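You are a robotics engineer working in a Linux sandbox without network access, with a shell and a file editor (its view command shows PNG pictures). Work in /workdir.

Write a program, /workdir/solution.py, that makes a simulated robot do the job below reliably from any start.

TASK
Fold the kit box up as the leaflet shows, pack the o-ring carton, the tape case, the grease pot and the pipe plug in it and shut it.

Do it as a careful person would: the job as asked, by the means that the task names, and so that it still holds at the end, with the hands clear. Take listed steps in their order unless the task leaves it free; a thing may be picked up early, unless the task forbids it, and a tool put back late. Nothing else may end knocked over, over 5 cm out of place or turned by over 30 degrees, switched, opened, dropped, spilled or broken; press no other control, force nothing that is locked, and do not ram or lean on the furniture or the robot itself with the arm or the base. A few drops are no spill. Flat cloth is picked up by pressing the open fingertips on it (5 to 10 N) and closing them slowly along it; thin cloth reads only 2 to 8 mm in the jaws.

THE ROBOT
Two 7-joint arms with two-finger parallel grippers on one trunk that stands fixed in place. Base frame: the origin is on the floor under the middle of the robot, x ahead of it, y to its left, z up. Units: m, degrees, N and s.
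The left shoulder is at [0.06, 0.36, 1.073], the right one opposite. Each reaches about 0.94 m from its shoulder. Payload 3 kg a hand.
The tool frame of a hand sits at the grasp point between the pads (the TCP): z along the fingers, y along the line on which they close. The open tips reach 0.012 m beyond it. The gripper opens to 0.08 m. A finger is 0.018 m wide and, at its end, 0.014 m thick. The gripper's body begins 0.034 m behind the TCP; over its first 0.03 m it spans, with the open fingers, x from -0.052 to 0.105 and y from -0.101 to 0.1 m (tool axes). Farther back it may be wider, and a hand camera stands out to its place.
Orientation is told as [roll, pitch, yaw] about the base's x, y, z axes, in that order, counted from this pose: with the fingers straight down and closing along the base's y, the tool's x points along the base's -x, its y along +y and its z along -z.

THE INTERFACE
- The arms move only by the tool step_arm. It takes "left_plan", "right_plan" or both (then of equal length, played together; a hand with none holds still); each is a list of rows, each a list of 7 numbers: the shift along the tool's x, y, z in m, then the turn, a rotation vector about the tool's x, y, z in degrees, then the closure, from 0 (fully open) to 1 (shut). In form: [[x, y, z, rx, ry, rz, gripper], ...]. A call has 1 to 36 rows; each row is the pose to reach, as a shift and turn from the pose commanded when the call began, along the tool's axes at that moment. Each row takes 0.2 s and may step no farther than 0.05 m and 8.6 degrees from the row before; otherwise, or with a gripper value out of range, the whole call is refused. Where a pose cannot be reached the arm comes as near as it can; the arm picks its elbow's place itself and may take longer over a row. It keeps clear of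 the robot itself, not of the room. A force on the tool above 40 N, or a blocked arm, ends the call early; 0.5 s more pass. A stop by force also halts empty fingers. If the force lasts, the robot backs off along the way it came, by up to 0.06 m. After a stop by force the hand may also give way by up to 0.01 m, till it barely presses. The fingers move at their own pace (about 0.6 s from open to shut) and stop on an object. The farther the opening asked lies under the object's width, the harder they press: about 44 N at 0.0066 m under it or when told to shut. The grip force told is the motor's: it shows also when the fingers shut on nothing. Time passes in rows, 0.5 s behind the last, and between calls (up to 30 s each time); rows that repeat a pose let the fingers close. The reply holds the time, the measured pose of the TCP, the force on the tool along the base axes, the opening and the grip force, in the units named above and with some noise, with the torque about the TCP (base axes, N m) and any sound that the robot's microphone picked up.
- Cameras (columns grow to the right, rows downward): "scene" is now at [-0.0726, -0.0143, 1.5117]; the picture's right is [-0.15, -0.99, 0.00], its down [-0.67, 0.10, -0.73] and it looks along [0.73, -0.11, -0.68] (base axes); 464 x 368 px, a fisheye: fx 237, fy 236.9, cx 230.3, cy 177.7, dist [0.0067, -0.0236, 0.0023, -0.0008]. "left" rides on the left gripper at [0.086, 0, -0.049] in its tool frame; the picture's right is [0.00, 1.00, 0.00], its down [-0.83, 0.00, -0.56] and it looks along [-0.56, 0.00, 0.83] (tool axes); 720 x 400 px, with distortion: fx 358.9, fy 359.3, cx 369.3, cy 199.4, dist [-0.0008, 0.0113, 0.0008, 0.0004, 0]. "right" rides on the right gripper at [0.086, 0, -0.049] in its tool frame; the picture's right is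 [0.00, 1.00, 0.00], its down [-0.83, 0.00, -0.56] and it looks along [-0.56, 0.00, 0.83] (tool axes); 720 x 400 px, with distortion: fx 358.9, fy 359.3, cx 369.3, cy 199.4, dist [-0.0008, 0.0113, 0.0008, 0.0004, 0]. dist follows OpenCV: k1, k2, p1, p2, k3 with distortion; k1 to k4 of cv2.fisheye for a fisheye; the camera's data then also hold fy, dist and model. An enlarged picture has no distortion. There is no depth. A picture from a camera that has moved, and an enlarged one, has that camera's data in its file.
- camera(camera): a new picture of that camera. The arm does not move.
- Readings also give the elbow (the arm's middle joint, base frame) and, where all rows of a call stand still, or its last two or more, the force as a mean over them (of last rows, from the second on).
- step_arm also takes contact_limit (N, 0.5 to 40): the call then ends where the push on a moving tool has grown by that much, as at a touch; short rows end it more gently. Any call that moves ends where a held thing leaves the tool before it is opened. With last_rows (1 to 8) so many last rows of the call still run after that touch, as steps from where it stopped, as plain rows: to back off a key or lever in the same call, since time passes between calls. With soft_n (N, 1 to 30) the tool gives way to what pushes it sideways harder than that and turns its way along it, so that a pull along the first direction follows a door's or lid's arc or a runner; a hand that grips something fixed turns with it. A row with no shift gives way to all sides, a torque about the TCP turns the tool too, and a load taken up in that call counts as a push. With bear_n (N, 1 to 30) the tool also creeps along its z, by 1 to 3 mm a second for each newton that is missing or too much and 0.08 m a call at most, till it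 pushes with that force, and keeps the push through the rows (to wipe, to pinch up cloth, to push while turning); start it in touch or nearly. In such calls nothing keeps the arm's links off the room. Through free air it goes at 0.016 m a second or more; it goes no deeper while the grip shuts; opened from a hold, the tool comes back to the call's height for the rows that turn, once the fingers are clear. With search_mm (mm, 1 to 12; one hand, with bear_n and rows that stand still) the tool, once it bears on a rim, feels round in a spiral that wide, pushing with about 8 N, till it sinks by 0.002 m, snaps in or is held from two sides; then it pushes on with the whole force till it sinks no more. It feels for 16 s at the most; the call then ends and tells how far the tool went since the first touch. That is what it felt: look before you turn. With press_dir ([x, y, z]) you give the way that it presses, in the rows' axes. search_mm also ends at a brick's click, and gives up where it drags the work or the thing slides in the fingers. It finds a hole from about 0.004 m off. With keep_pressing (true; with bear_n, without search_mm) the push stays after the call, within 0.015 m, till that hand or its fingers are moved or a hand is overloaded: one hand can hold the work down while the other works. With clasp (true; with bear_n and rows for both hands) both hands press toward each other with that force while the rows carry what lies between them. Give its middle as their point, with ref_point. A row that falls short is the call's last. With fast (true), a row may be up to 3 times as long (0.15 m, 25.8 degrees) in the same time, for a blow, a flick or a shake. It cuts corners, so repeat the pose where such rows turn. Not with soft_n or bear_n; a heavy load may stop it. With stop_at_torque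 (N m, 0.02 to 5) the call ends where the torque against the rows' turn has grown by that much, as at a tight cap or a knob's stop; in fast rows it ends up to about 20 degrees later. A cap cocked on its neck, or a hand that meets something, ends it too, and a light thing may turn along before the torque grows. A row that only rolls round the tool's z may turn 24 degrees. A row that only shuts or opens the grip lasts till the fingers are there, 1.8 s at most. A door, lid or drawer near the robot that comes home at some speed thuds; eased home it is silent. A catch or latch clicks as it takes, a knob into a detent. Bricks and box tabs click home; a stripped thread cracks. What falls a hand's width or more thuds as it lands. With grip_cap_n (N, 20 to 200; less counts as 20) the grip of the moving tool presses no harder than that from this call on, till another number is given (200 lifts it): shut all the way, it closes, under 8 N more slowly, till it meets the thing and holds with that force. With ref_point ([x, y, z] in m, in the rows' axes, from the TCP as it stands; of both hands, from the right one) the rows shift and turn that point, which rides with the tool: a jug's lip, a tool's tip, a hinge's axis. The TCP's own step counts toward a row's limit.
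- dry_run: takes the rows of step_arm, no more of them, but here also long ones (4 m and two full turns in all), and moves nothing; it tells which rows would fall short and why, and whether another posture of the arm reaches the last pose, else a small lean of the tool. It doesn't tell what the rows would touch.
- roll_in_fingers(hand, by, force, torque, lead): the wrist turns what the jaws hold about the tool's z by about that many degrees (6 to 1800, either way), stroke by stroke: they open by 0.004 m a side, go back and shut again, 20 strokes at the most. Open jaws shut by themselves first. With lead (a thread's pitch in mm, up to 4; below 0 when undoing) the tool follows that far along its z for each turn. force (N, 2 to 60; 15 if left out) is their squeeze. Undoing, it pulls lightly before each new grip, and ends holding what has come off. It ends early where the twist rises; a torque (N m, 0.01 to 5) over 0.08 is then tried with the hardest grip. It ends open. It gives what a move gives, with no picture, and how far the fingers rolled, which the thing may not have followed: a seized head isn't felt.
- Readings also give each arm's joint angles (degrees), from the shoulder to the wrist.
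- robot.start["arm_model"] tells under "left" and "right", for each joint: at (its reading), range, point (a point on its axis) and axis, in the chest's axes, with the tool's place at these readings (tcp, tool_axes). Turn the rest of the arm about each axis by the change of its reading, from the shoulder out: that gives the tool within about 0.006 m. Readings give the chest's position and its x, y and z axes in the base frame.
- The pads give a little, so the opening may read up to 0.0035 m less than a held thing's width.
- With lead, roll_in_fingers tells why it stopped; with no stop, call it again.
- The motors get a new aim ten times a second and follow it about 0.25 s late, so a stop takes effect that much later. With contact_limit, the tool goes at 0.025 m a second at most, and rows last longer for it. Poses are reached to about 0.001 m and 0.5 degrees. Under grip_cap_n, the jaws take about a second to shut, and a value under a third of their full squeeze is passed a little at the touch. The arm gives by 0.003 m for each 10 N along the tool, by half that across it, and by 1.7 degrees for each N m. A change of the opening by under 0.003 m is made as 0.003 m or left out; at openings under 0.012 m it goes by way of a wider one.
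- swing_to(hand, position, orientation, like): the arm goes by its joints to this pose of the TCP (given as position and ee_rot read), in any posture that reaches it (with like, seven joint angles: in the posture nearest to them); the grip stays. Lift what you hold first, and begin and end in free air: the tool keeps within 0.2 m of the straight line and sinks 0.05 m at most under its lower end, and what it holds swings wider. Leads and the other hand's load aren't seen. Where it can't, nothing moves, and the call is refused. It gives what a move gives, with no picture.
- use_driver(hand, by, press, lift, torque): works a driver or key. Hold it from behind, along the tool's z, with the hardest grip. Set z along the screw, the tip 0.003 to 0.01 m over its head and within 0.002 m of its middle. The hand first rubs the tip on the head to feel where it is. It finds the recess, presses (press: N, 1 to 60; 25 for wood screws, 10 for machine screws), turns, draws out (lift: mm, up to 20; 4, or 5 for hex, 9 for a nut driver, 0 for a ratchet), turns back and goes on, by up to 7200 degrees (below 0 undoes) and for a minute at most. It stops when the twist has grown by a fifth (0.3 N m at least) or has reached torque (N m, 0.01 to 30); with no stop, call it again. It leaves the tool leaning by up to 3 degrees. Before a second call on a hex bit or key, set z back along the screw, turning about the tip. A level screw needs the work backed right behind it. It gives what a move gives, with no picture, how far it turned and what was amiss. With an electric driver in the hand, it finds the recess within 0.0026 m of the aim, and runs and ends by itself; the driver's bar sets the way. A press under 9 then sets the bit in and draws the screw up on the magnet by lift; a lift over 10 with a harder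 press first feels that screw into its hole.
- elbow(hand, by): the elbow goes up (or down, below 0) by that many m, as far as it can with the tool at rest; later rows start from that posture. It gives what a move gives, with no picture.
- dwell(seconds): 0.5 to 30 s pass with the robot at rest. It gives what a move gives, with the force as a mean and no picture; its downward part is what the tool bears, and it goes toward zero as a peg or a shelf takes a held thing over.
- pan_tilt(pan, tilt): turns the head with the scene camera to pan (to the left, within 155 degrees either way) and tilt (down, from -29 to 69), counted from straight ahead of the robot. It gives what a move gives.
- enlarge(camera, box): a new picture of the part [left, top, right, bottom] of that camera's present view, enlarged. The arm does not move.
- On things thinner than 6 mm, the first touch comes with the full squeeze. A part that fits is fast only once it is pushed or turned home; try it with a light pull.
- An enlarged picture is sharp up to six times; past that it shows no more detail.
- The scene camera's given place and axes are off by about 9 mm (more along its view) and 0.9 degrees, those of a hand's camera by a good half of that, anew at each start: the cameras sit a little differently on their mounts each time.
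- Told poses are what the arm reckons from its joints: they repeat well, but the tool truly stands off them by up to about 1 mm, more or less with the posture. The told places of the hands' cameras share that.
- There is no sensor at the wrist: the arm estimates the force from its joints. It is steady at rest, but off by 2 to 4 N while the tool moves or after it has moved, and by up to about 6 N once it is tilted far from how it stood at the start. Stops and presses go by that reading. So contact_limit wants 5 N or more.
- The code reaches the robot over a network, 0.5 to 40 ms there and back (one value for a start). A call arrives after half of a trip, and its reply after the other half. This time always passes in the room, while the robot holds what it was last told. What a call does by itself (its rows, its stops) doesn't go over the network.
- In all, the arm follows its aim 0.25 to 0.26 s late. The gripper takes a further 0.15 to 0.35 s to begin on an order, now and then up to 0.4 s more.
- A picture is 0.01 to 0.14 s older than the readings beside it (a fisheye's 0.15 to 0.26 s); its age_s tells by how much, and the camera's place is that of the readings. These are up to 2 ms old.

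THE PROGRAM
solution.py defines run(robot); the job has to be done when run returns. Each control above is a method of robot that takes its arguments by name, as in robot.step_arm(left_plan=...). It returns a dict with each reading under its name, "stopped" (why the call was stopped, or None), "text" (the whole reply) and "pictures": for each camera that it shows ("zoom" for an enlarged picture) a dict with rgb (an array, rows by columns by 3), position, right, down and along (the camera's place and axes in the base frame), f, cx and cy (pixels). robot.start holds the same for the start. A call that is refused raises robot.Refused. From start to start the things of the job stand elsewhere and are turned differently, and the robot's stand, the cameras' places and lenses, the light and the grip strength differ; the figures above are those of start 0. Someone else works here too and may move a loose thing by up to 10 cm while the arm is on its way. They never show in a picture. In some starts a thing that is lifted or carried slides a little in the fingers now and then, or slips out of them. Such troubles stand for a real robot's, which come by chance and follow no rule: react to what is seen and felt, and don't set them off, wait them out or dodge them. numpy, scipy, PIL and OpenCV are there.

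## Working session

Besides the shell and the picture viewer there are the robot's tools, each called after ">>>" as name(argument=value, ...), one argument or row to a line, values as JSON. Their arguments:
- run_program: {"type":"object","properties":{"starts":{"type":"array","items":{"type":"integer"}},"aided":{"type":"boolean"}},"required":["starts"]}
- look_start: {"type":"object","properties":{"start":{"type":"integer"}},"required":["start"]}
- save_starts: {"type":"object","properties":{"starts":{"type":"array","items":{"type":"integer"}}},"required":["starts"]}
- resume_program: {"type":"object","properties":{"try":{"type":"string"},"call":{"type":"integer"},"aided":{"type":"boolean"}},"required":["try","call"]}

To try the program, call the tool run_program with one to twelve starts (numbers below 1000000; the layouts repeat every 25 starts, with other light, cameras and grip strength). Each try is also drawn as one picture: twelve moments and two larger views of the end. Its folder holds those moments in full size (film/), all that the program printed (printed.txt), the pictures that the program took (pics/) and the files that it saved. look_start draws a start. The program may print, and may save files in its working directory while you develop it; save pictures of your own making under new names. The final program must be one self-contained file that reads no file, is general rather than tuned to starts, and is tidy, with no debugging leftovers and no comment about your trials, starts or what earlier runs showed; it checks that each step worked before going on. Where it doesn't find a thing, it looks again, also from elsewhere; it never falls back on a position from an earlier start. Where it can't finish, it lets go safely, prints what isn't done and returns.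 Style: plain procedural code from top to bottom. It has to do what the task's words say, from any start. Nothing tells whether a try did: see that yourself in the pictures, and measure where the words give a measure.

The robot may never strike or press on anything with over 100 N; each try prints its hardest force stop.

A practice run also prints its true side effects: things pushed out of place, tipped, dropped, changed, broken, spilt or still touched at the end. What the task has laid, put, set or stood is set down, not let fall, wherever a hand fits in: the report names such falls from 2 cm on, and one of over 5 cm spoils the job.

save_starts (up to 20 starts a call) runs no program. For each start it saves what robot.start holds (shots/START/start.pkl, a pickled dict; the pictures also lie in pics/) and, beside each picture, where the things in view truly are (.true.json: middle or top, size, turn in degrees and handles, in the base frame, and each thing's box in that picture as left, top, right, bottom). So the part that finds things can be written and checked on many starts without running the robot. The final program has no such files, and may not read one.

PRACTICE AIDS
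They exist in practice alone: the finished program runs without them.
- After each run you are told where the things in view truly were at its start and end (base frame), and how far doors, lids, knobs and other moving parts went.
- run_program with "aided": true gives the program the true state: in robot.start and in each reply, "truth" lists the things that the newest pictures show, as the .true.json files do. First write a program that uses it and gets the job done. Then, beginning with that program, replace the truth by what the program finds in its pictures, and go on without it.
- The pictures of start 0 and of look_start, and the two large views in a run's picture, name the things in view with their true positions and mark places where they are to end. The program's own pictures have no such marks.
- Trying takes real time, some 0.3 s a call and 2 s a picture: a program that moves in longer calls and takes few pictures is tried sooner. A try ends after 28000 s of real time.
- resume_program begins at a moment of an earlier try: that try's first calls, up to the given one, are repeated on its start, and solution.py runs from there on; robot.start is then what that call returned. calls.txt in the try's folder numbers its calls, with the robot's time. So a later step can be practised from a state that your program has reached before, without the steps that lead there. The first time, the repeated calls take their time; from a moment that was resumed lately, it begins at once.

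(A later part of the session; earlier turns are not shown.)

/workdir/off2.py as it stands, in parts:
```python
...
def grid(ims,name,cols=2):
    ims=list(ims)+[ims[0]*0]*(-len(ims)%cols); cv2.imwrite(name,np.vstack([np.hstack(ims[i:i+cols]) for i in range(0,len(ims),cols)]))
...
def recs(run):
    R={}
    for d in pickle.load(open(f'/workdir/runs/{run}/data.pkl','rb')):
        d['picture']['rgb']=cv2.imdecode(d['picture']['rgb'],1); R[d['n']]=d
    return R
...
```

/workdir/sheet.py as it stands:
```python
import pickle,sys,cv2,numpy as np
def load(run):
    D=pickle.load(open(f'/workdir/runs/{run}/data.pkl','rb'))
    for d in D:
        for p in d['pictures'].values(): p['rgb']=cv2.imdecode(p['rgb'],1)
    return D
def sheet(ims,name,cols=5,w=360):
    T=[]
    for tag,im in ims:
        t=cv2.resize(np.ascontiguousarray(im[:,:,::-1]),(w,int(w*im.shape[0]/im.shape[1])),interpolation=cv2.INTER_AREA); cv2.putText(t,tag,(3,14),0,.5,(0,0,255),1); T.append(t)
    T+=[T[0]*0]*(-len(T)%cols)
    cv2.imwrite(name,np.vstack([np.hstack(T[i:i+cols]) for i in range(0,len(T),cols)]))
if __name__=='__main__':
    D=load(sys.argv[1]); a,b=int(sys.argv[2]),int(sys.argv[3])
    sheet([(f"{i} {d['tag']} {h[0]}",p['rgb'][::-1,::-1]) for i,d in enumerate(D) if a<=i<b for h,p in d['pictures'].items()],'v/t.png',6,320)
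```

```bash
cd /workdir && cat off2.py; ls runs | tail -40; ls runs/059_start102 runs/059_start102/pics | head -100; du -sh runs; df -h . | tail -1
```

```text
# offline harness for src/
import numpy as np,cv2,pickle,sys,time,glob
from sheet import load as load0, sheet
for f in sorted(glob.glob('/workdir/src/*.py')): exec(compile(open(f).read(),f,'exec'))
np.set_printoptions(precision=1,suppress=True,linewidth=220)
def fresh(): S.update(mount={h:np.zeros(6) for h in ('left','right','scene')},white={h:np.ones(3) for h in ('left','right','scene')},watched=[],angles={},queue={h:[] for h in HANDS})
def load(run):
    D=load0(run); fresh()
    for d in D:
        for h,p in d['pictures'].items(): p.setdefault('camera',h)
    return D
def pics(*ds): return [develop(p) for d in ds for p in d['pictures'].values()]
def err(f,t): return np.r_[turned(f[:2]-t[:2],-t[2]),f[2]-t[2]]
def sh(n): return ''.join(w[0] for w in n.split()) if ' ' in n else n
def ren(a): return {k.replace('lid wing','wing').replace('lid flap','flap'):v for k,v in a.items()}
def overlay(P,frame,angles,z=1):
    out=[]
    for p in P:
        im=cv2.resize(np.clip(p['rgb']*(200/np.percentile(p['rgb'],95)),0,255).astype(np.uint8),None,fx=z,fy=z,interpolation=cv2.INTER_CUBIC)
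        for q in edges_in_view(p,frame,angles,np.arange(len(EDGE)),False)[1]: cv2.circle(im,tuple(np.int32(((q+.5)*z-.5)*16)),20,(255,0,0),-1,16,4)
        out.append(im[::-1,::-1,::-1])
    return out
def grid(ims,name,cols=2):
    ims=list(ims)+[ims[0]*0]*(-len(ims)%cols); cv2.imwrite(name,np.vstack([np.hstack(ims[i:i+cols]) for i in range(0,len(ims),cols)]))
RUNS=['055_start3','055_start4','055_start5','055_start11','055_start22','052_start21','048_start1','048_start2','048_start13']
def nominal(a,tag):
    n={}
    for k,v in ren(a).items():
        if abs(v)<4: continue
        if 'ear' in k: n[k]=-29 if v<0 else 90 if 'front' in k and a['front wall']>50 else 86
        elif 'side' in k: n[k]=87
        elif 'wing' in k: n[k]=94
        elif k=='flap': n[k]=50 if tag=='flap pried' else 88 if tag=='shut' else 75
        elif k=='back wall': n[k]=88 if tag=='shut' else 41
        elif k=='lid': n[k]=91 if tag=='shut' else 11
        else: n[k]=90
    return n
def recs(run):
    R={}
    for d in pickle.load(open(f'/workdir/runs/{run}/data.pkl','rb')):
        d['picture']['rgb']=cv2.imdecode(d['picture']['rgb'],1); R[d['n']]=d
    return R
def moment(R,*ns):
    S.update(pickle.loads(pickle.dumps(R[ns[-1]]['state']))); return [develop(R[n]['picture']) for n in ns]
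def tangles(R,n): return {k:t['now'] for k,t in R[n]['truth'].items() if 'now' in t}
def tframe(R,n): k=R[n]['truth']['kit box']; return np.array([k['centre'][0]*1000,k['centre'][1]*1000,k['yaw']-90])
052_start11
052_start21
052_start22
052_start3
052_start4
052_start5
053_start4
054_start4
055_start11
055_start22
055_start3
055_start4
055_start5
056_start0
056_start11
056_start17
056_start22
057_start26
057_start27
057_start29
057_start31
057_start33
057_start35
057_start38
057_start43
057_start45
057_start48
058_start38
059_start100
059_start101
059_start102
059_start103
059_start104
059_start105
059_start106
059_start107
059_start108
059_start109
059_start112
059_start114
runs/059_start102:
calls.txt
data.pkl
film
film.png
log.txt
pics
printed.txt
solution.py
states.txt

runs/059_start102/pics:
000_left.json
000_left.png
000_right.json
000_right.png
000_scene.json
000_scene.png
001_scene.json
001_scene.png
002_left.json
002_left.png
003_right.json
003_right.png
006_left.json
006_left.png
007_right.json
007_right.png
009_right.json
009_right.png
012_left.json
012_left.png
013_right.json
013_right.png
016_left.json
016_left.png
017_right.json
017_right.png
019_left.json
019_left.png
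020_right.json
020_right.png
023_left.json
023_left.png
024_right.json
024_right.png
032_left.json
032_left.png
033_right.json
033_right.png
037_left.json
037_left.png
038_right.json
038_right.png
046_left.json
046_left.png
047_right.json
047_right.png
049_left.json
049_left.png
050_right.json
050_right.png
059_left.json
059_left.png
060_right.json
060_right.png
063_left.json
063_left.png
064_right.json
064_right.png
067_left.json
067_left.png
068_right.json
068_right.png
070_left.json
070_left.png
071_right.json
071_right.png
074_left.json
074_left.png
075_right.json
075_right.png
077_left.json
077_left.png
078_right.json
078_right.png
081_left.json
081_left.png
082_right.json
082_right.png
084_left.json
084_left.png
085_right.json
085_right.png
092_left.json
092_left.png
093_right.json
093_right.png
095_left.json
095_left.png
2.1G	runs
/dev/vda        252G  3.6G   78G   5% /
```

```bash
cd /workdir && grep -n "^== 11" runs/059_start102/log.txt; sed -n '/^== 11/,$p' runs/059_start102/log.txt | sed -E 's/ q\[[^]]*\]//g' | cut -c1-160 | head -60
```

```text
107:== 11 @124 pack the o-ring carton
== 11 @124 pack the o-ring carton
#125 t=327 R[295 -33 190] F[1 -1 0] g79.6 |  box[0.9 -0.3 -0.5]
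   thing@126 o-ring carton 0.98 [295 57] 138 r0 err [-0.3 0.3] z15 tilt0
   thing@126 tape case 0.09 [389 69] 0 r0 err [7.0 6.7] z14 tilt0
   thing@126 grease pot 0.63 [295 -29.0] 0 r0 err [-4.1 1.9] z15 tilt0
   thing@126 pipe plug 0.95 [392 -22.8] 0 r0 err [-0.6 -0.1] z15 tilt0
   grip [867 -233 12.6 138 -11.1 10.0 60] (38, 56) lean 15 stretch 702 hind 0
#127 t=328 R[281 56 85] F[1 -0 -0] g59.6 |  box[0.9 -0.3 -0.5]
   thing@128 o-ring carton 0.98 [295 56] 138 r0 err [-0.3 -0.1] z15 tilt0
   grip [867 -233 12.6 138 -11.1 10.0 60] (38, 56) lean 15 stretch 702 hind 0
#129 t=330 R[293 56 37] F[-0 -1 1] g59.6 |  box[0.9 -0.3 -0.5]
#130 t=331 R[297 56 12.9] F[1 -1 1] g59.6 |  box[0.9 -0.3 -0.5]
#131 t=335 R[297 56 12.8] F[1 -1 1] g36.7 |  box[0.9 -0.3 -0.5]
#132 t=337 R[133 26.6 79] F[2 -0 1] g36.7 |  box[0.9 -0.3 -0.5]
   look@134 moved [-0.0 -0.8 0.9] sup 0.42 err [-1.0 0.3 1.4] home 6
#135 t=340 R[28.4 26.6 28.9] F[1 1 2] g36.7 |  box[0.9 0.5 -1.4]
#136 t=342 R[24.9 27.6 15.2] F[3 -2 10] g37.0 |  box[0.9 1.9 -1.4]
#137 t=346 R[22.8 26.7 90] F[-1 1 1] g45.8 |  box[0.9 1.9 -1.4]
#138 t=347 R[20.6 0.1 151] F[0 -1 -0] g79.8 |  box[0.9 1.9 -1.4]
   thing@139 o-ring carton 0.95 [23.1 27.8] 136 r0 err [-1.0 -0.1] z14 tilt0
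== 12 @139 pack the tape case
#140 t=349 R[295 -38 190] F[1 -0 0] g79.8 |  box[0.9 1.9 -1.4]
   thing@141 tape case 0.09 [390 47] 0 r0 err [-3.9 -5.2] z14 tilt0
   thing@141 grease pot 0.31 [299 -33] 0 r0 err [-1.2 -0.8] z15 tilt0
   thing@141 pipe plug 0.94 [393 -29.0] 0 r0 err [-0.5 -1.0] z15 tilt0
#142 t=350 R[351 16.3 191] F[-0 -2 -0] g79.8 |  box[0.9 1.9 -1.4]
   thing@143 tape case 0.11 [389 61] 0 r0 err [5.2 6.0] z14 tilt0
   thing@143 grease pot 0.29 [298 -33] 0 r0 err [-1.8 -0.2] z15 tilt0
   thing@143 pipe plug 0.38 [391 -20.8] 0 r0 err [3.7 6.5] z15 tilt0
#144 t=352 R[220 38 191] F[2 -1 0] g79.8 |  box[0.9 1.9 -1.4]
   thing@145 tape case 0.00 
   thing@145 grease pot 0.00 
   thing@145 pipe plug 0.94 [393 -29.0] 0 r0 err [-0.1 -1.3] z15 tilt0
#146 t=354 R[216 -114 190] F[-0 -1 1] g79.8 |  box[0.9 1.9 -1.4]
   thing@147 tape case 0.00 
   thing@147 grease pot 0.00 
   thing@147 pipe plug 0.11 [87 -18.3] 0 r0 err [-211 221] z15 tilt0
#148 t=356 R[370 -111 190] F[0 -1 -1] g79.8 |  box[0.9 1.9 -1.4]
   thing@149 tape case 0.67 [391 48] 0 r0 err [-2.6 -5.0] z14 tilt0
   thing@149 grease pot 0.98 [300 -32] 0 r0 err [0.2 -0.8] z15 tilt0
   thing@149 pipe plug 0.94 [392 -28.1] 0 r0 err [-0.4 0.2] z15 tilt0
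#150 t=358 R[116 -17.8 190] F[2 0 1] g79.8 |  box[0.9 1.9 -1.4]
   thing@151 tape case 0.00 
   thing@151 grease pot 0.00 
   thing@151 pipe plug 0.11 [83 24.5] 0 r0 err [-184 254] z15 tilt0
#152 t=359 R[253 -13.8 191] F[1 -2 1] g79.8 |  box[0.9 1.9 -1.4]
   thing@153 tape case 0.00 
   thing@153 grease pot 0.00 
   thing@153 pipe plug 0.96 [393 -28.9] 0 r0 err [-0.2 -1.0] z15 tilt0
#154 t=362 R[41 137 191] F[2 -2 1] g79.8 |  box[0.9 1.9 -1.4]
   thing@155 tape case 0.00 
   thing@155 grease pot 0.00 
   thing@155 pipe plug 0.42 [-76 232] 0 r0 err [-151 514] z15 tilt0
#156 t=364 R[20.9 -0.4 151] F[1 1 -0] g79.8 |  box[0.9 1.9 -1.4]
   thing@157 tape case 0.00 
TROUBLE 157 the tape case was not found
#158 t=366 L[-224 -105 100] F[1 -0 -2] g79.8 R[19.7 -0.1 151] F[1 1 0] g79.8 |  box[0.9 1.9 -1.4]
#159 t=369 L[-200 0.5 210] F[-0 0 0] g79.8 R[70 -1.0 210] F[0 0 1] g79.8 |  box[0.9 1.9 -1.4]
   look@162 moved [-0.3 1.6 -1.0] sup 0.90 err [-1.1 0.6 0.5] home 7
#163 t=372 R[295 -33 190] F[1 -1 0] g79.8 |  box[1.2 0.4 -0.5]
```

```bash
cd /workdir && sed -n '/^== 3/,$p' runs/059_start100/log.txt | cut -c1-260 | head -90
```

```text
== 3 @17 fold up the right side wall
#18 t=26 L[-26.4 101 85] F[2 0 0] g80.0 q[14, 32, 13, 108, -7, 42, -12] R[25.4 -42 86] F[-0 -0 1] g60.0 q[18, 22, 11, 128, -3, 21, -16] |  box[2.4 0.5 0.3]
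   look@20 moved [0.3 0.8 0.1] sup 0.58 RS=0(1.3) RFE=0(1.3) RBE=-2(0.8) err [-1.3 1.6 -0.1] home 8
#21 t=30 R[26.1 -41 4.3] F[-1 -1 14] g60.0 q[20, 34, 8, 125, -6, 12, -14] |  box[2.0 -0.3 0.1]
FAULT (3, 'fold_panel', 0) 0.22 None
#22 t=35 L[-26.1 101 2.4] F[0 -1 2] g80.0 q[16, 42, 11, 106, -9, 34, -11] R[26.0 -42 4.2] F[-1 -6 23] g60.0 q[20, 34, 9, 125, -6, 12, -15] | RS=7 box[1.3 -1.0 0.1]
TROUBLE 22 injected
#23 t=39 L[-25.4 101 100] F[2 0 0] g80.0 q[14, 30, 13, 108, -6, 43, -13] R[26.3 -43 99] F[-1 1 -1] g73.9 q[17, 20, 12, 128, -3, 23, -16] |  box[1.3 -1.0 0.1]
#24 t=43 L[-200 0.4 210] F[-0 -0 1] g80.0 q[13, -12, 21, 145, 6, 46, -14] R[70 0.4 210] F[1 0 -0] g80.0 q[7, 22, 23, 104, -10, 56, -104] |  box[1.3 -1.0 0.1]
   look@27 moved [-0.1 -1.1 0.4] sup 0.77 RS=4(1.4) RFE=0(1.3) RBE=0(1.4) err [-1.1 0.9 0.3] home 8
#28 t=48 L[-26.1 100 86] F[1 -1 1] g80.0 q[13, 32, 15, 108, -8, 42, -11] R[26.2 -42 85] F[-0 1 0] g60.0 q[20, 22, 10, 128, -1, 21, -18] |  box[1.4 0.1 -0.3]
   look@30 moved [0.2 0.5 0.0] sup 0.60 RS=8(1.3) RFE=0(1.2) RBE=-2(0.8) err [-0.6 1.1 0.3] home 9
#31 t=52 R[26.2 -42 4.3] F[-2 -4 15] g60.0 q[22, 34, 7, 125, -3, 12, -17] |  box[1.2 -0.4 -0.3]
#32 t=59 L[-26.3 70 36] F[1 3 -0] g80.0 q[16, 36, 14, 109, -10, 36, -7] R[26.2 -42 4.2] F[-3 -7 23] g60.0 q[21, 34, 8, 125, -3, 12, -18] | RS=62 box[1.2 -0.4 0.7]
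#33 t=67 L[-25.8 72 26.4] F[-1 4 2] g0.0 q[18, 40, 8, 102, 21, 47, 56] R[26.3 -41 4.2] F[-2 -3 21] g60.0 q[21, 34, 8, 125, -3, 12, -17] | RS=132 box[1.3 1.0 -0.3]
#34 t=74 L[-25.6 115 85] F[1 -1 -0] g0.0 q[15, 36, 7, 99, 20, 55, 55] R[26.3 -42 85] F[-0 2 -0] g60.0 q[19, 22, 10, 128, -1, 21, -18] | RBE=-29 RFE=-31 RS=86 box[1.2 -0.4 -0.3]
   look@36 moved [-0.1 0.6 0.3] sup 0.81 RS=86(1.1) RFE=-30(0.6) RBE=-28(0.7) err [-0.3 1.6 0.6] home 10
== 4 @36 fold up the left side wall
#37 t=79 L[-37 78 85] F[0 -0 0] g60.3 q[-8, 38, 35, 107, -2, 48, -84] R[45 -133 85] F[1 2 -0] g80.0 q[-4, 16, 27, 138, -14, 27, -103] |  box[1.3 -1.0 -0.6]
#38 t=80 L[-25.4 40 85] F[1 1 1] g60.3 q[-9, 40, 40, 108, -7, 46, -102] R[32 -100 85] F[0 1 -1] g80.0 q[2, 19, 24, 132, -15, 29, -100] |  box[1.3 -1.0 -0.6]
   look@40 moved [-0.3 -0.7 0.2] sup 0.78 LS=2(1.2) LFE=0(1.1) LBE=0(1.4) err [-0.9 1.2 0.8] home 10
#41 t=84 L[-25.0 40 5.8] F[-5 -2 19] g60.3 q[-5, 48, 35, 106, -11, 40, -101] |  box[2.3 0.4 -0.8]
#42 t=92 L[-23.5 43 6.1] F[-0 3 20] g60.3 q[-5, 48, 35, 105, -11, 40, -101] R[32 -68 36] F[-1 -0 -0] g80.0 q[6, 29, 21, 125, -21, 27, -95] |  box[3.9 4.6 0.2]
#43 t=99 L[-23.4 43 6.1] F[0 3 19] g60.3 q[-5, 48, 35, 105, -11, 40, -101] R[32 -69 24.6] F[-0 1 -0] g0.0 q[22, 28, 6, 130, 0, 15, -21] |  box[3.9 4.6 0.2]
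#44 t=106 L[-25.6 40 85] F[2 -1 0] g60.3 q[-9, 40, 40, 108, -7, 46, -101] R[32 -116 85] F[0 0 0] g0.0 q[18, 14, 9, 140, 2, 19, -24] |  box[3.1 3.9 0.2]
   look@46 moved [1.8 3.4 0.6] sup 0.72 LS=2(1.3) LFE=0(1.4) LBE=0(1.4) err [-1.3 0.5 0.4] home 15
TROUBLE 46 the left side does not stand
#47 t=109 L[-26.9 37 100] F[-1 -1 1] g74.2 q[-10, 38, 41, 108, -7, 48, -101] R[28.9 -120 100] F[-1 -0 -1] g13.9 q[18, 12, 9, 140, 3, 21, -24] |  box[1.3 0.5 -0.4]
#48 t=114 L[-199 0.3 210] F[1 1 1] g80.0 q[-40, -33, 72, 142, 39, 56, -37] R[70 -0.4 210] F[1 1 -0] g80.0 q[13, 22, 16, 103, -7, 56, -107] |  box[1.3 0.5 -0.4]
   look@51 moved [0.3 -0.0 -0.2] sup 0.84 LS=2(1.4) LFE=-2(1.3) LBE=-2(1.4) err [-1.1 0.3 0.2] home 14
#52 t=119 L[-26.0 40 85] F[1 -1 0] g60.0 q[-119, -39, 142, 104, 51, 61, -136] R[32 -100 85] F[-1 -0 -1] g80.0 q[11, 18, 15, 132, -8, 29, -106] |  box[1.0 0.5 -0.2]
   look@54 moved [-0.6 0.2 0.3] sup 0.71 LS=2(1.2) LFE=0(1.1) LBE=-2(1.3) err [-1.4 0.8 0.5] home 15
#55 t=120 L[-24.9 40 29.8] F[0 -2 2] g60.0 q[-118, -47, 142, 102, 58, 59, -140] |  box[1.6 0.3 -0.5]
   ! left hand out of reach, approached as far as the arm can: row 2 (row 2: the arm would meet the other arm; short by 0.011 m and 0.0 degrees)
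TROUBLE 55 a move ended early
#56 t=123 L[-26.1 40 100] F[0 0 1] g73.9 q[-114, -40, 136, 104, 53, 64, -136] R[32 -101 100] F[-0 1 -0] g80.0 q[11, 16, 16, 132, -6, 31, -107] |  box[1.6 0.3 -0.5]
#57 t=128 L[-201 -0.3 210] F[1 0 0] g80.0 q[-108, 14, 142, 145, -12, 46, 1] R[70 -0.1 210] F[-1 0 -1] g80.0 q[12, 22, 17, 104, -8, 56, -106] |  box[1.6 0.3 -0.5]
   look@60 moved [0.4 -0.2 -0.3] sup 0.85 LS=2(1.4) LFE=-2(1.3) LBE=-2(1.4) err [-1.2 0.4 0.2] home 14
#61 t=133 L[-26.9 40 84] F[0 -1 1] g60.0 q[-117, -40, 140, 104, 52, 62, -136] R[32 -101 85] F[0 1 -0] g80.0 q[13, 18, 14, 132, -7, 28, -106] |  box[1.2 0.5 -0.2]
   look@63 moved [-0.0 0.2 0.2] sup 0.76 LS=2(1.3) LFE=0(1.0) LBE=0(1.4) err [-1.0 0.6 0.4] home 15
#64 t=135 L[-26.5 40 27.3] F[1 -0 0] g60.0 q[-119, -46, 143, 102, 57, 59, -140] |  box[1.2 0.2 -0.4]
   ! left hand out of reach, approached as far as the arm can: row 2 (row 2: the arm would meet the other arm; short by 0.01 m and 0.0 degrees)
TROUBLE 64 a move ended early
#65 t=137 L[-26.6 39 100] F[1 -1 -1] g73.9 q[-116, -39, 138, 104, 51, 63, -136] R[32 -101 100] F[0 1 -1] g80.0 q[12, 16, 14, 132, -6, 30, -107] |  box[1.2 0.2 -0.4]
#66 t=142 L[-200 -0.9 209] F[1 -0 0] g80.0 q[-107, 14, 141, 145, -12, 46, 2] R[70 0.4 210] F[-0 1 -2] g80.0 q[14, 22, 15, 103, -7, 56, -107] |  box[1.2 0.2 -0.4]
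   look@69 moved [0.3 -0.3 -0.2] sup 0.87 LS=2(1.4) LFE=-2(1.3) LBE=0(1.4) err [-1.0 0.2 0.2] home 14
#70 t=147 L[-26.4 39 85] F[1 -1 0] g60.0 q[-117, -40, 140, 104, 52, 62, -136] R[31 -100 85] F[-0 1 -0] g80.0 q[12, 18, 15, 132, -8, 29, -106] |  box[0.9 0.5 -0.2]
   look@72 moved [-0.5 0.1 0.2] sup 0.79 LS=0(1.2) LFE=2(1.0) LBE=0(1.4) err [-1.3 0.6 0.4] home 15
#73 t=149 L[-26.2 40 29.4] F[1 -0 1] g60.0 q[-119, -46, 143, 103, 56, 59, -139] |  box[1.4 0.4 -0.4]
   ! left hand out of reach, approached as far as the arm can: row 2 (row 2: the arm would meet the other arm; short by 0.011 m and 0.0 degrees)
TROUBLE 73 a move ended early
#74 t=152 L[-26.0 40 99] F[2 -0 -0] g73.9 q[-117, -38, 139, 104, 50, 63, -135] R[32 -100 100] F[1 0 -1] g80.0 q[11, 16, 16, 132, -7, 31, -107] |  box[1.4 0.4 -0.4]
real 257
```

```bash
cd /workdir && for d in runs/05[679]_*; do echo "$d: $(sed -n '/^== 4/,/^== 5/p' $d/log.txt | sed -E 's/ q\[[^]]*\]//g' | grep -E '^#|look' | sed -n '3,5p' | cut -c1-130 | sed -E 's/^#[0-9]+ t=[0-9]+//; s/g[0-9.]+ //g; s/look@[0-9]+ moved \[[^]]*\] sup [0-9.]+//; s/L[FB]E=[-0-9]+\([0-9.]+\)//g; s/home.*//' | tr '\n' ';' | tr -s ' ')"; done
```

```text
runs/056_start0:  LS=0(1.3) err [-1.0 -1.0 -0.3] ; L[-25.5 39 6.3] F[-6 -4 20] | box[-0.0 1.4 0.3]; L[-24.1 43 6.1] F[-2 3 19] R[33 -72 37] F[2 -10 5] | LS=50 box[1.5 5.6 0.3];
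runs/056_start11:  LS=0(1.1) err [0.3 -0.7 -0.5] ; L[-25.4 40 5.7] F[-8 -3 17] | box[0.0 -0.4 0.5]; L[-23.9 43 5.6] F[-3 1 20] R[32 -71 37] F[1 -8 4] | LS=54 box[1.6 3.8 0.5];
runs/056_start17:  LS=2(1.2) err [-0.1 -0.5 -0.2] ; L[-25.4 40 6.2] F[-4 -2 19] | box[1.1 0.4 0.2]; L[-24.1 43 6.0] F[-1 4 19] R[32 -71 37] F[-0 -9 4] | LS=55 box[1.9 3.9 0.2];
runs/056_start22:  LS=0(1.3) err [0.2 0.2 -0.1] ; L[-25.4 40 5.7] F[-4 -0 16] | box[-0.0 -0.3 0.1]; L[-24.3 44 5.4] F[-4 6 19] R[32 -71 37] F[-0 -9 5] | LS=54 box[1.4 3.9 0.1];
runs/057_start26:  LS=0(1.4) err [0.9 0.1 0.5] ; L[-25.0 40 6.0] F[-4 -4 15] | box[0.8 -0.7 -0.5]; L[-24.0 44 5.9] F[-3 1 19] R[32 -71 38] F[0 -8 5] | LS=54 box[2.2 3.5 0.5];
runs/057_start27:  LS=0(1.2) err [-0.4 0.8 0.7] ; L[-25.1 40 5.9] F[-4 -1 16] | box[1.6 0.3 -0.7]; L[-23.6 44 5.6] F[-3 3 21] R[32 -70 37] F[1 -9 4] | LS=55 box[3.1 4.5 0.3];
runs/057_start29:  LS=0(1.1) err [1.1 0.2 0.4] ; L[-25.6 40 5.7] F[-4 -2 14] | box[0.1 -0.2 -0.4]; L[-23.8 44 5.7] F[-1 4 18] R[32 -72 37] F[-1 -9 5] | LS=53 box[1.6 4.0 0.6];
runs/057_start31: 
runs/057_start33:  LS=0(1.2) err [0.7 -0.6 -0.1] ; L[-25.2 40 6.0] F[-4 -3 18] | box[-0.9 -0.0 0.1]; L[-24.4 44 5.8] F[-1 4 20] R[32 -71 37] F[0 -8 4] | LS=55 box[0.4 4.2 0.1];
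runs/057_start35:  LS=0(1.2) err [-1.0 0.2 -0.3] ; L[-25.5 40 6.1] F[-4 -1 16] | box[1.5 1.2 0.3]; L[-23.8 43 6.1] F[-2 3 20] R[32 -71 37] F[1 -11 5] | LS=54 box[3.0 4.0 0.3];
runs/057_start38:  LS=0(1.1) err [0.1 0.2 -0.5] ; L[-25.0 40 5.9] F[-4 -1 15] | box[0.8 0.5 0.5]; L[-23.0 44 5.9] F[-3 3 19] R[32 -68 36] F[0 1 -0] | box[2.1 4.8 0.5];
runs/057_start43:  LS=0(1.1) err [-0.1 -0.7 -0.8] ; L[-25.2 40 6.2] F[-7 -1 18] | box[0.3 1.3 0.8]; L[-24.4 43 6.3] F[-3 4 17] R[32 -70 38] F[-1 -10 4] | LS=55 box[0.9 4.9 0.8];
runs/057_start45:  LS=0(1.2) err [-0.2 1.0 0.3] ; L[-25.4 40 5.8] F[-6 -2 18] | box[1.6 0.1 -0.3]; L[-23.8 43 5.7] F[-2 3 20] R[32 -70 36] F[-1 -7 5] | LS=55 box[3.2 4.3 0.7];
runs/057_start48:  LS=0(1.2) err [0.3 -1.9 -0.4] ; L[-25.2 41 6.4] F[-3 -2 15] | box[-0.8 0.4 0.4]; L[-24.0 44 6.3] F[-4 4 21] R[33 -71 37] F[1 -11 5] | LS=52 box[0.6 4.7 0.4];
runs/059_start100:  LS=2(1.2) err [-0.9 1.2 0.8] ; L[-25.0 40 5.8] F[-5 -2 19] | box[2.3 0.4 -0.8]; L[-23.5 43 6.1] F[-0 3 20] R[32 -68 36] F[-1 -0 -0] | box[3.9 4.6 0.2];
runs/059_start101:  LS=2(1.3) err [-1.2 0.0 -0.6] ; L[-25.1 40 6.2] F[-7 -1 17] | box[0.8 0.8 0.6]; L[-23.5 43 6.3] F[-3 3 19] R[32 -71 36] F[-1 -8 4] | LS=55 box[2.2 3.7 0.6];
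runs/059_start102:  LS=2(1.3) err [-0.6 0.3 0.1] ; L[-25.1 40 5.7] F[-4 -2 17] | box[1.4 0.9 -0.1]; L[-23.9 44 5.9] F[-2 3 20] R[32 -71 37] F[1 -10 3] | LS=55 box[2.1 4.4 -0.1];
runs/059_start103:  LS=0(1.2) err [-0.1 -0.3 0.2] ; L[-24.9 40 6.2] F[-4 -2 18] | box[-0.1 0.3 -0.2]; L[-23.3 44 6.2] F[-4 4 20] R[32 -70 37] F[3 -9 3] | LS=56 box[2.1 3.8 0.8];
runs/059_start104:  LS=0(1.2) err [-0.3 0.1 -0.2] ; L[-25.4 39 5.9] F[-6 -3 17] | box[1.0 0.8 0.2]; L[-23.8 43 5.8] F[-2 2 20] R[32 -71 37] F[-1 -9 8] | LS=54 box[2.5 5.0 0.2];
runs/059_start105:  LS=2(1.2) err [-0.2 -0.6 -0.2] ; L[-25.0 39 6.1] F[-6 -2 17] | box[-0.2 0.6 0.2]; L[-23.4 43 6.0] F[-5 4 22] R[32 -71 36] F[3 -9 5] | LS=54 box[2.0 4.1 0.2];
runs/059_start106:  LS=0(1.2) err [-1.3 1.1 -0.2] ; L[-24.8 40 5.7] F[-1 1 14] | box[2.4 -0.6 0.2]; L[-23.6 43 5.7] F[-0 4 21] R[33 -71 37] F[-1 -8 2] | LS=54 box[4.0 3.6 0.2];
runs/059_start107:  LS=0(1.3) err [-0.0 -0.4 -0.3] ; L[-24.9 40 6.1] F[-6 -2 14] | box[1.1 0.3 0.3]; L[-23.4 43 5.8] F[-5 3 23] R[32 -71 37] F[0 -11 4] | LS=54 box[2.6 4.5 0.3];
runs/059_start108:  LS=2(1.3) err [0.4 -0.6 0.5] ; L[-25.2 40 6.2] F[-4 -3 14] | box[-0.0 0.9 -0.5]; L[-23.9 43 6.1] F[-4 3 20] R[32 -71 36] F[1 -7 2] | LS=54 box[2.1 4.4 0.5];
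runs/059_start109:  LS=0(1.0) err [0.3 -0.3 -0.3] ; L[-25.0 40 5.5] F[-2 0 16] | box[0.3 0.7 0.3]; L[-23.3 43 5.6] F[-0 3 17] R[32 -72 37] F[1 -10 4] | LS=53 box[2.4 4.3 1.3];
runs/059_start112:  LS=0(1.3) err [0.6 -2.0 -0.4] ; L[-25.4 40 6.1] F[-6 -1 16] | box[-1.9 1.0 0.4]; L[-23.7 43 6.0] F[-4 5 18] R[33 -71 37] F[-0 -8 4] | LS=53 box[0.3 4.5 0.4];
runs/059_start114:  LS=0(1.3) err [-0.4 -0.9 0.0] ; L[-24.9 39 6.0] F[-5 -2 16] | box[0.4 0.2 -0.0]; L[-23.9 43 6.0] F[-4 3 20] R[32 -70 37] F[0 -8 6] | LS=56 box[1.2 3.7 -0.0];
```

```bash
cd /workdir && for d in runs/05[679]_*; do echo "$d: $(sed -n '/^== 3/,/^== 4/p' $d/log.txt | sed -E 's/ q\[[^]]*\]//g' | grep -E '^#|look' | sed -n '2,4p' | cut -c1-130 | sed -E 's/^#[0-9]+ t=[0-9]+//; s/g[0-9.]+ //g; s/look@[0-9]+ moved \[[^]]*\] sup [0-9.]+//; s/R[FB]E=[-0-9]+\([0-9.]+\)//g; s/home.*//' | tr '\n' ';' | tr -s ' ')"; done
```

```text
runs/056_start0:  RS=0(1.3) err [-0.1 1.3 -0.5] ; R[26.3 -42 5.9] F[1 -7 15] | box[1.0 -0.8 0.5]; L[-26.2 71 38] F[-3 7 4] R[26.3 -42 5.8] F[0 -11 24] | RS=59 box[1.0 -0.8 0.5];
runs/056_start11:  RS=0(1.4) err [0.3 -0.3 -0.6] ; R[26.5 -42 4.7] F[-0 -5 16] | box[-0.4 -0.0 0.6]; L[-26.0 71 39] F[-1 6 2] R[26.8 -42 4.6] F[-1 -7 23] | RS=60 box[-0.4 -0.0 0.6];
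runs/056_start17:  RS=0(1.4) err [-0.0 0.8 0.5] ; R[26.1 -42 4.5] F[-2 -6 17] | box[-0.1 0.2 -0.5]; L[-26.5 71 38] F[0 8 1] R[26.3 -42 4.4] F[-2 -8 24] | RS=59 box[-0.1 0.2 0.5];
runs/056_start22:  RS=0(1.3) err [0.5 0.4 -0.2] ; R[25.6 -42 5.4] F[-6 -5 23] | box[-0.1 -0.6 0.2]; L[-26.0 72 37] F[-2 6 5] R[25.8 -43 5.4] F[-4 -7 23] | RS=57 box[-0.1 -2.0 0.2];
runs/057_start26:  RS=0(1.2) err [0.1 -0.2 0.2] ; R[26.1 -42 4.3] F[-3 -4 18] | box[-0.2 0.0 -0.2]; L[-26.5 71 38] F[-3 5 1] R[26.0 -42 4.3] F[-3 -7 23] | RS=58 box[-0.9 -0.7 0.8];
runs/057_start27:  RS=2(1.2) err [-0.4 1.0 0.4] ; R[27.0 -41 4.7] F[-0 -4 14] | box[0.3 0.3 -0.4]; L[-26.4 71 38] F[-1 7 4] R[26.9 -42 4.6] F[-1 -9 23] | RS=60 box[0.3 -1.2 0.6];
runs/057_start29:  RS=0(1.2) err [1.2 1.8 0.1] ; R[25.9 -41 4.7] F[-2 -6 20] | box[1.1 -1.5 -0.1]; L[-26.1 71 38] F[-2 6 2] R[26.0 -42 4.7] F[-2 -7 22] | RS=57 box[0.4 -2.2 0.9];
runs/057_start31:  RS=0(1.3) err [-0.2 0.6 0.2] ; R[25.9 -41 4.1] F[-4 -5 16] | box[0.6 -0.2 -0.2]; L[-27.0 83 37] F[-1 -0 0] R[27.9 -44 4.7] F[-2 1 -0] | box[0.5 -17.2 -0.2];
runs/057_start33:  RS=0(1.3) err [1.3 1.5 -0.4] ; R[26.3 -42 4.4] F[0 -4 16] | box[0.2 -2.0 0.4]; L[-26.2 72 37] F[-0 6 4] R[26.2 -42 4.3] F[-1 -9 24] | RS=57 box[0.2 -2.0 0.4];
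runs/057_start35:  RS=0(1.3) err [-0.8 0.9 0.4] ; R[25.8 -42 4.0] F[-1 -5 18] | box[1.9 0.7 -0.4]; L[-26.3 71 38] F[-2 7 4] R[26.4 -42 4.1] F[-2 -8 22] | RS=60 box[1.2 -0.0 0.6];
runs/057_start38:  RS=0(1.4) err [1.0 0.8 -0.7] ; R[26.0 -42 4.6] F[-2 -5 16] | box[-0.1 -1.3 0.7]; L[-26.2 71 38] F[-1 5 4] R[26.0 -42 4.5] F[-2 -8 23] | RS=58 box[-0.1 -1.3 0.7];
runs/057_start43:  RS=0(1.3) err [-0.2 0.2 -0.0] ; R[25.8 -41 4.7] F[-3 -4 16] | box[0.3 0.0 0.0]; L[-26.6 72 38] F[-5 8 4] R[25.8 -42 4.6] F[-3 -8 23] | RS=58 box[-0.4 -0.7 1.0];
runs/057_start45:  RS=2(1.3) err [0.2 -0.1 -0.1] ; R[26.7 -42 4.6] F[-1 -5 19] | box[0.5 0.6 0.1]; L[-26.1 71 38] F[-1 6 3] R[26.8 -42 4.6] F[-3 -7 22] | RS=59 box[0.5 -0.8 0.1];
runs/057_start48:  RS=0(1.3) err [0.2 -0.6 0.3] ; R[26.5 -41 4.6] F[-0 -4 16] | box[-0.6 0.2 -0.3]; L[-27.0 72 38] F[-3 6 3] R[26.5 -42 4.5] F[-1 -8 24] | RS=57 box[-1.3 -0.5 0.7];
runs/059_start100:  RS=0(1.3) err [-1.3 1.6 -0.1] ; R[26.1 -41 4.3] F[-1 -1 14] | box[2.0 -0.3 0.1]; L[-26.1 101 2.4] F[0 -1 2] R[26.0 -42 4.2] F[-1 -6 23] | RS=7 box[1.3 -1.0 0.1];
runs/059_start101:  RS=0(1.3) err [-1.4 1.4 0.1] ; R[26.0 -42 4.4] F[-1 -6 19] | box[2.0 -0.0 -0.1]; L[-25.9 71 37] F[-0 5 1] R[26.0 -42 4.3] F[-1 -9 24] | RS=59 box[1.3 -0.7 0.9];
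runs/059_start102:  RS=0(1.4) err [-0.5 0.1 -0.1] ; R[26.4 -42 3.9] F[-2 -5 16] | box[1.2 1.0 0.1]; L[-26.8 72 37] F[-2 7 3] R[26.3 -42 3.8] F[-0 -8 23] | RS=58 box[0.5 0.3 0.1];
runs/059_start103:  RS=0(1.3) err [0.8 0.4 -0.1] ; R[26.4 -42 4.4] F[-1 -4 21] | box[-0.3 -0.8 0.1]; L[-25.8 70 37] F[0 7 2] R[26.5 -42 4.4] F[-0 -6 25] | RS=60 box[-0.3 -0.8 0.1];
runs/059_start104:  RS=0(1.4) err [0.1 -0.3 0.5] ; R[26.9 -42 4.4] F[-2 -3 17] | box[-0.3 0.2 -0.5]; L[-26.5 71 38] F[-1 6 3] R[26.9 -42 4.4] F[-1 -7 21] | RS=58 box[-0.3 -1.3 0.5];
runs/059_start105:  RS=0(1.3) err [0.1 1.0 -0.5] ; R[26.2 -42 4.4] F[-4 -5 21] | box[-0.1 -0.1 0.5]; L[-25.7 70 37] F[-1 8 2] R[26.5 -42 4.2] F[-3 -6 22] | RS=59 box[0.6 -0.8 0.5];
runs/059_start106:  RS=0(1.4) err [-0.9 2.1 0.6] ; R[26.4 -42 4.5] F[-4 -4 16] | box[2.1 -0.9 -0.6]; L[-26.1 71 38] F[-0 7 4] R[26.6 -42 4.4] F[-5 -7 23] | RS=58 box[2.1 -0.9 0.4];
runs/059_start107:  RS=0(1.2) err [-0.5 0.2 0.5] ; R[25.9 -43 4.6] F[-4 -4 19] | box[0.5 0.2 -0.5]; L[-26.2 72 38] F[-3 5 3] R[26.0 -43 4.5] F[-4 -7 25] | RS=58 box[-0.2 -0.5 0.5];
runs/059_start108:  RS=0(1.3) err [0.7 0.0 0.1] ; R[25.8 -42 4.8] F[-2 -7 19] | box[0.2 0.2 -0.1]; L[-26.3 70 37] F[-1 6 2] R[25.9 -42 4.8] F[-1 -8 21] | RS=60 box[-0.5 -0.5 -0.1];
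runs/059_start109:  RS=0(1.2) err [0.0 0.8 -0.4] ; R[26.8 -42 4.5] F[0 -4 15] | box[0.5 -0.6 0.4]; L[-26.5 70 38] F[-0 6 0] R[26.5 -42 4.4] F[-0 -8 22] | RS=60 box[-0.2 -1.3 0.4];
runs/059_start112:  RS=2(1.4) err [0.7 -1.8 -0.5] ; R[26.6 -41 4.4] F[-1 -3 16] | box[-1.7 0.8 0.5]; L[-26.3 71 38] F[-2 8 2] R[26.6 -41 4.3] F[-2 -6 24] | RS=59 box[-2.4 0.1 0.5];
runs/059_start114:  RS=24(0.3) RBE=-44(-0.2) err [-59 -6.6 -3.0] ; RS=2(1.4) err [-0.4 -0.1 -0.2] ; L[-54 59 100] F[-1 0 -2] R[-10.9 -86 100] F[-1 -1 2] | box[0.2 0.3 0.2];
```

```bash
cd /workdir && cat > t5.py <<'E'
from off2 import *
R=recs('059_start102')
ims=[R[n]['picture']['rgb'][::-1,::-1,::-1] for n in (126,128,139,141,143,149)]
grid(ims,'v/t.png',2)
for n in (126,128,139,141,143,149,134):
    p=R[n]['picture']['rgb']; print(n,p.mean((0,1)),np.percentile(p[...,1],[5,25,50,75,95]),(p.min(2)>=250).mean())
print(pickle.loads(pickle.dumps(R[126]['state']))['white'])
E
python3 t5.py
```

```text
126 [190.6 204.8 201.2] [104. 173. 214. 254. 255.] 0.29645486111111113
128 [157.4 186.6 183.2] [ 92. 147. 186. 254. 255.] 0.26326041666666666
139 [170.6 161.  149. ] [ 43. 106. 157. 229. 255.] 0.1923125
141 [197.9 213.9 207.2] [112. 189. 225. 254. 255.] 0.30707986111111113
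143 [190.8 206.1 203.7] [102. 171. 216. 255. 255.] 0.37924305555555554
149 [185.  193.2 180.4] [ 99. 165. 195. 238. 255.] 0.22038541666666667
134 [216.8 218.4 220.5] [ 86. 206. 254. 255. 255.] 0.6366145833333333
{'scene': array([1., 1., 1.]), 'left': array([1., 1., 1.]), 'right': array([1., 1., 1.])}
```

View /workdir/v/t.png

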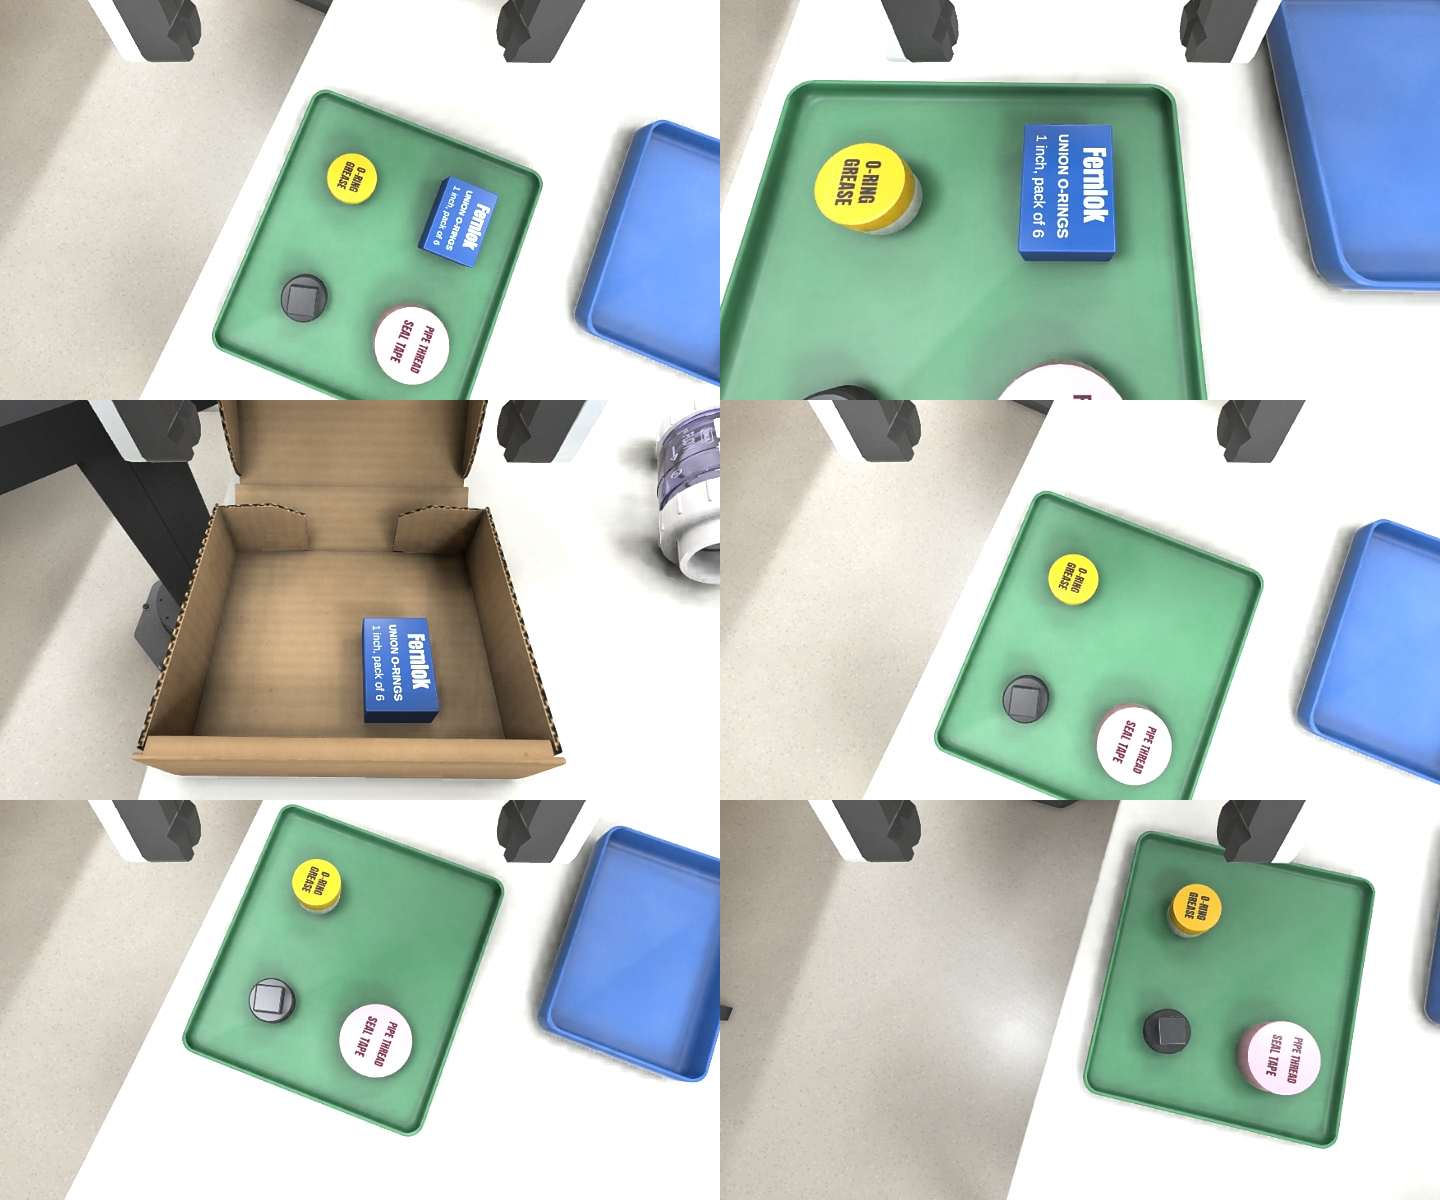

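```bash
cd /workdir && sed -n '/^== 14/,$p' runs/059_start109/log.txt | sed -E 's/ q\[[^]]*\]//g' | cut -c1-190 | tail -32
```

```text
== 14 @189 pack the pipe plug
   grip [859 -338 11.4 174 -4.0 0.4 54] (32, 32) lean 4 stretch 701 hind 0
#190 t=447 R[363 -20.8 85] F[-1 -0 -1] g53.9 |  box[0.1 0.3 0.3]
   thing@191 pipe plug 0.96 [362 -18.2] 0 r0 err [-0.4 0.3] z15 tilt0
   grip [857 -336 11.4 174 -4.0 0.4 54] (32, 32) lean 4 stretch 700 hind 0
#192 t=448 R[363 -18.9 36] F[1 -0 0] g53.9 |  box[0.1 0.3 0.3]
#193 t=450 R[363 -18.1 11.1] F[0 0 1] g53.9 |  box[0.1 0.3 0.3]
#194 t=454 R[363 -18.0 11.3] F[0 0 1] g31.5 |  box[0.1 0.3 0.3]
#195 t=456 R[118 -39 71] F[1 0 -1] g31.5 |  box[0.1 0.3 0.3]
   look@197 moved [0.2 0.9 0.1] sup 0.81 err [0.5 0.4 -0.3] home 2
#198 t=459 R[36 -39 21.5] F[-2 -0 2] g31.5 |  box[-0.1 -0.6 0.3]
#199 t=460 R[35 -38 10.6] F[1 0 4] g31.5 |  box[-0.1 -0.6 0.3]
#200 t=463 R[35 -39 89] F[0 -1 0] g40.5 |  box[-0.1 -0.6 0.3]
#201 t=464 R[21.0 0.0 150] F[0 -0 -1] g80.1 |  box[-0.1 -0.6 0.3]
   thing@202 pipe plug 0.93 [34 -39] 0 r0 err [-0.7 -0.2] z14 tilt0
FAULT push [-50.  40. -12.]
#203 t=466 L[-201 -0.7 210] F[0 -1 0] g79.9 R[71 -0.2 210] F[-1 -0 -0] g80.1 |  box[-0.1 -0.6 0.3]
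   look@206 moved [0.5 0.1 -0.0] sup 0.82 err [0.9 0.1 -0.3] home 2
#207 t=474 R[-23.9 -54 100] F[1 1 -1] g29.7 |  box[-49 40 -11.7]
== 15 @207 shut the lid
#208 t=477 L[-286 -111 19.8] F[1 1 0] g79.9 R[71 0.1 120] F[-0 -1 -0] g79.9 |  box[-49 40 -11.7]
   look@209 moved [0.0 1.4 -0.2] sup 0.02 err [6.9 -62 11.5] home 5
   look@209 moved [-49 41 -12.2] sup 0.76 err [0.2 0.5 -0.5] home 108
#210 t=483 L[-5.7 -111 77] F[1 1 1] g79.9 R[89 -109 38] F[1 -0 -2] g79.9 |  box[6.6 29.9 -16.5]
#211 t=488 L[-1.6 -111 64] F[1 1 -0] g79.9 R[77 10.0 57] F[2 -0 -1] g79.9 |  box[6.6 29.9 -16.5]
#212 t=495 L[0.0 -110 49] F[-2 -1 13] g79.6 R[113 10.0 65] F[2 0 -1] g79.9 |  box[7.1 31 -16.5]
#213 t=499 L[-170 -0.8 131] F[1 -0 -2] g79.9 R[130 0.1 100] F[1 2 -0] g79.9 | BW=39 box[6.6 29.9 -16.5]
   look@215 moved [2.8 1.6 -1.2] sup 0.02 BW=30(-0.0) lid=64(-0.0) err [-25.9 -12.0 15.3] home 112
   look@215 moved [7.1 31 -17.2] sup 0.44 BW=98(0.0) lid=98(-0.0) err [1.3 0.1 -0.7] home 203
real 839
```

```bash
cd /workdir && sed -n '/^== 12/,$p' runs/059_start101/log.txt | sed -E 's/ q\[[^]]*\]//g; s/ \| +box.*//' | grep -v "thing.* 0.00" | cut -c1-150 | sed -n '8,52p'
```

```text
#140 t=358 R[380 94 13.4] F[-1 -0 2] g50.8
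#141 t=360 R[133 -28.4 80] F[0 -2 0] g50.8
   look@143 moved [-0.1 0.1 0.1] sup 0.50 err [-1.1 1.2 0.1] home 11
FAULT drop tape case (72, -28, 74)
#144 t=363 R[73 -28.1 74] F[-0 -1 1] g50.8
#145 t=369 R[73 -27.9 99] F[-1 -1 2] g0.0
TROUBLE 145 the tape case slipped out of the fingers
#146 t=371 L[-221 -111 100] F[0 -1 -1] g79.7 R[73 -28.0 100] F[-1 -1 2] g13.9
#147 t=374 L[-200 -0.0 210] F[-0 0 -0] g79.7 R[70 0.4 210] F[-1 -1 1] g80.1
   look@150 moved [-0.3 -0.2 0.1] sup 0.84 err [-1.5 1.3 0.2] home 10
#151 t=377 R[48 -45 191] F[-0 -1 1] g80.1
   thing@152 tape case 0.55 [47 -32] 0 r0 err [-8.2 6.3] z29 tilt90
   grip [590 -228 11.0 113 -0.0 0.0 62] (52, 52) lean 0 stretch 465 hind 9
#153 t=379 R[47 -31 85] F[0 -2 1] g62.1
   thing@154 tape case 0.59 [34 -23.5] 0 r0 err [-11.3 21.3] z29 tilt90
   grip [587 -213 11.0 97 -0.0 0.0 74] (52, 52) lean 0 stretch 466 hind 12
#155 t=381 R[34 -23.3 86] F[1 -1 1] g74.0
   thing@156 tape case 0.61 [42 -23.1] 0 r0 err [-5.3 15.5] z29 tilt90
   grip [593 -218 11.0 113 -0.0 0.0 74] (52, 52) lean 0 stretch 470 hind 12
#157 t=382 R[43 -22.9 85] F[-1 -2 1] g74.0
   thing@158 tape case 0.58 [36 -25.7] 0 r0 err [-11.8 18.6] z29 tilt90
   grip [586 -215 11.0 101 -0.0 0.0 74] (52, 52) lean 0 stretch 465 hind 12
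#159 t=383 R[19.8 -0.4 151] F[0 -1 1] g80.1
   thing@160 tape case 0.56 [48 -33] 0 r0 err [-8.6 5.1] z29 tilt90
== 13 @160 pack the grease pot
   grip [783 -392 11.0 169 -0.0 0.0 58] (36, 36) lean 0 stretch 640 hind 0
#161 t=385 R[299 -4.3 85] F[1 -2 0] g58.0
   thing@162 grease pot 0.98 [299 -3.7] 0 r0 err [-0.5 0.9] z15 tilt0
   grip [783 -392 11.0 169 -0.0 0.0 58] (36, 36) lean 0 stretch 640 hind 0
#163 t=387 R[299 -3.3 36] F[-0 -1 2] g58.0
#164 t=388 R[299 -3.7 11.1] F[-1 -1 2] g58.0
#165 t=392 R[299 -3.7 11.6] F[-1 -2 1] g35.0
#166 t=394 R[118 37 71] F[-0 -2 0] g35.0
   look@168 moved [-0.0 0.4 0.2] sup 0.79 err [-1.2 1.6 0.4] home 10
#169 t=398 R[-38 37 21.0] F[-0 0 1] g35.0
#170 t=400 R[-38 37 10.4] F[0 -2 5] g35.0
#171 t=403 R[-38 37 90] F[0 -1 1] g44.0
#172 t=404 R[20.1 -0.7 151] F[-0 -0 1] g80.1
   thing@173 grease pot 0.96 [-38 37] 0 r0 err [-0.6 1.0] z14 tilt0
== 14 @173 pack the pipe plug
   grip [856 -450 11.5 166 -4.8 1.2 54] (32, 32) lean 5 stretch 700 hind 0
#174 t=407 R[388 5.6 86] F[-1 -1 1] g54.1
   thing@175 pipe plug 0.96 [391 8.6] 0 r0 err [-0.5 1.3] z15 tilt0
   grip [856 -450 11.5 166 -4.8 1.2 54] (32, 32) lean 5 stretch 700 hind 0
#176 t=408 R[390 7.7 38] F[-0 -1 0] g54.1
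```

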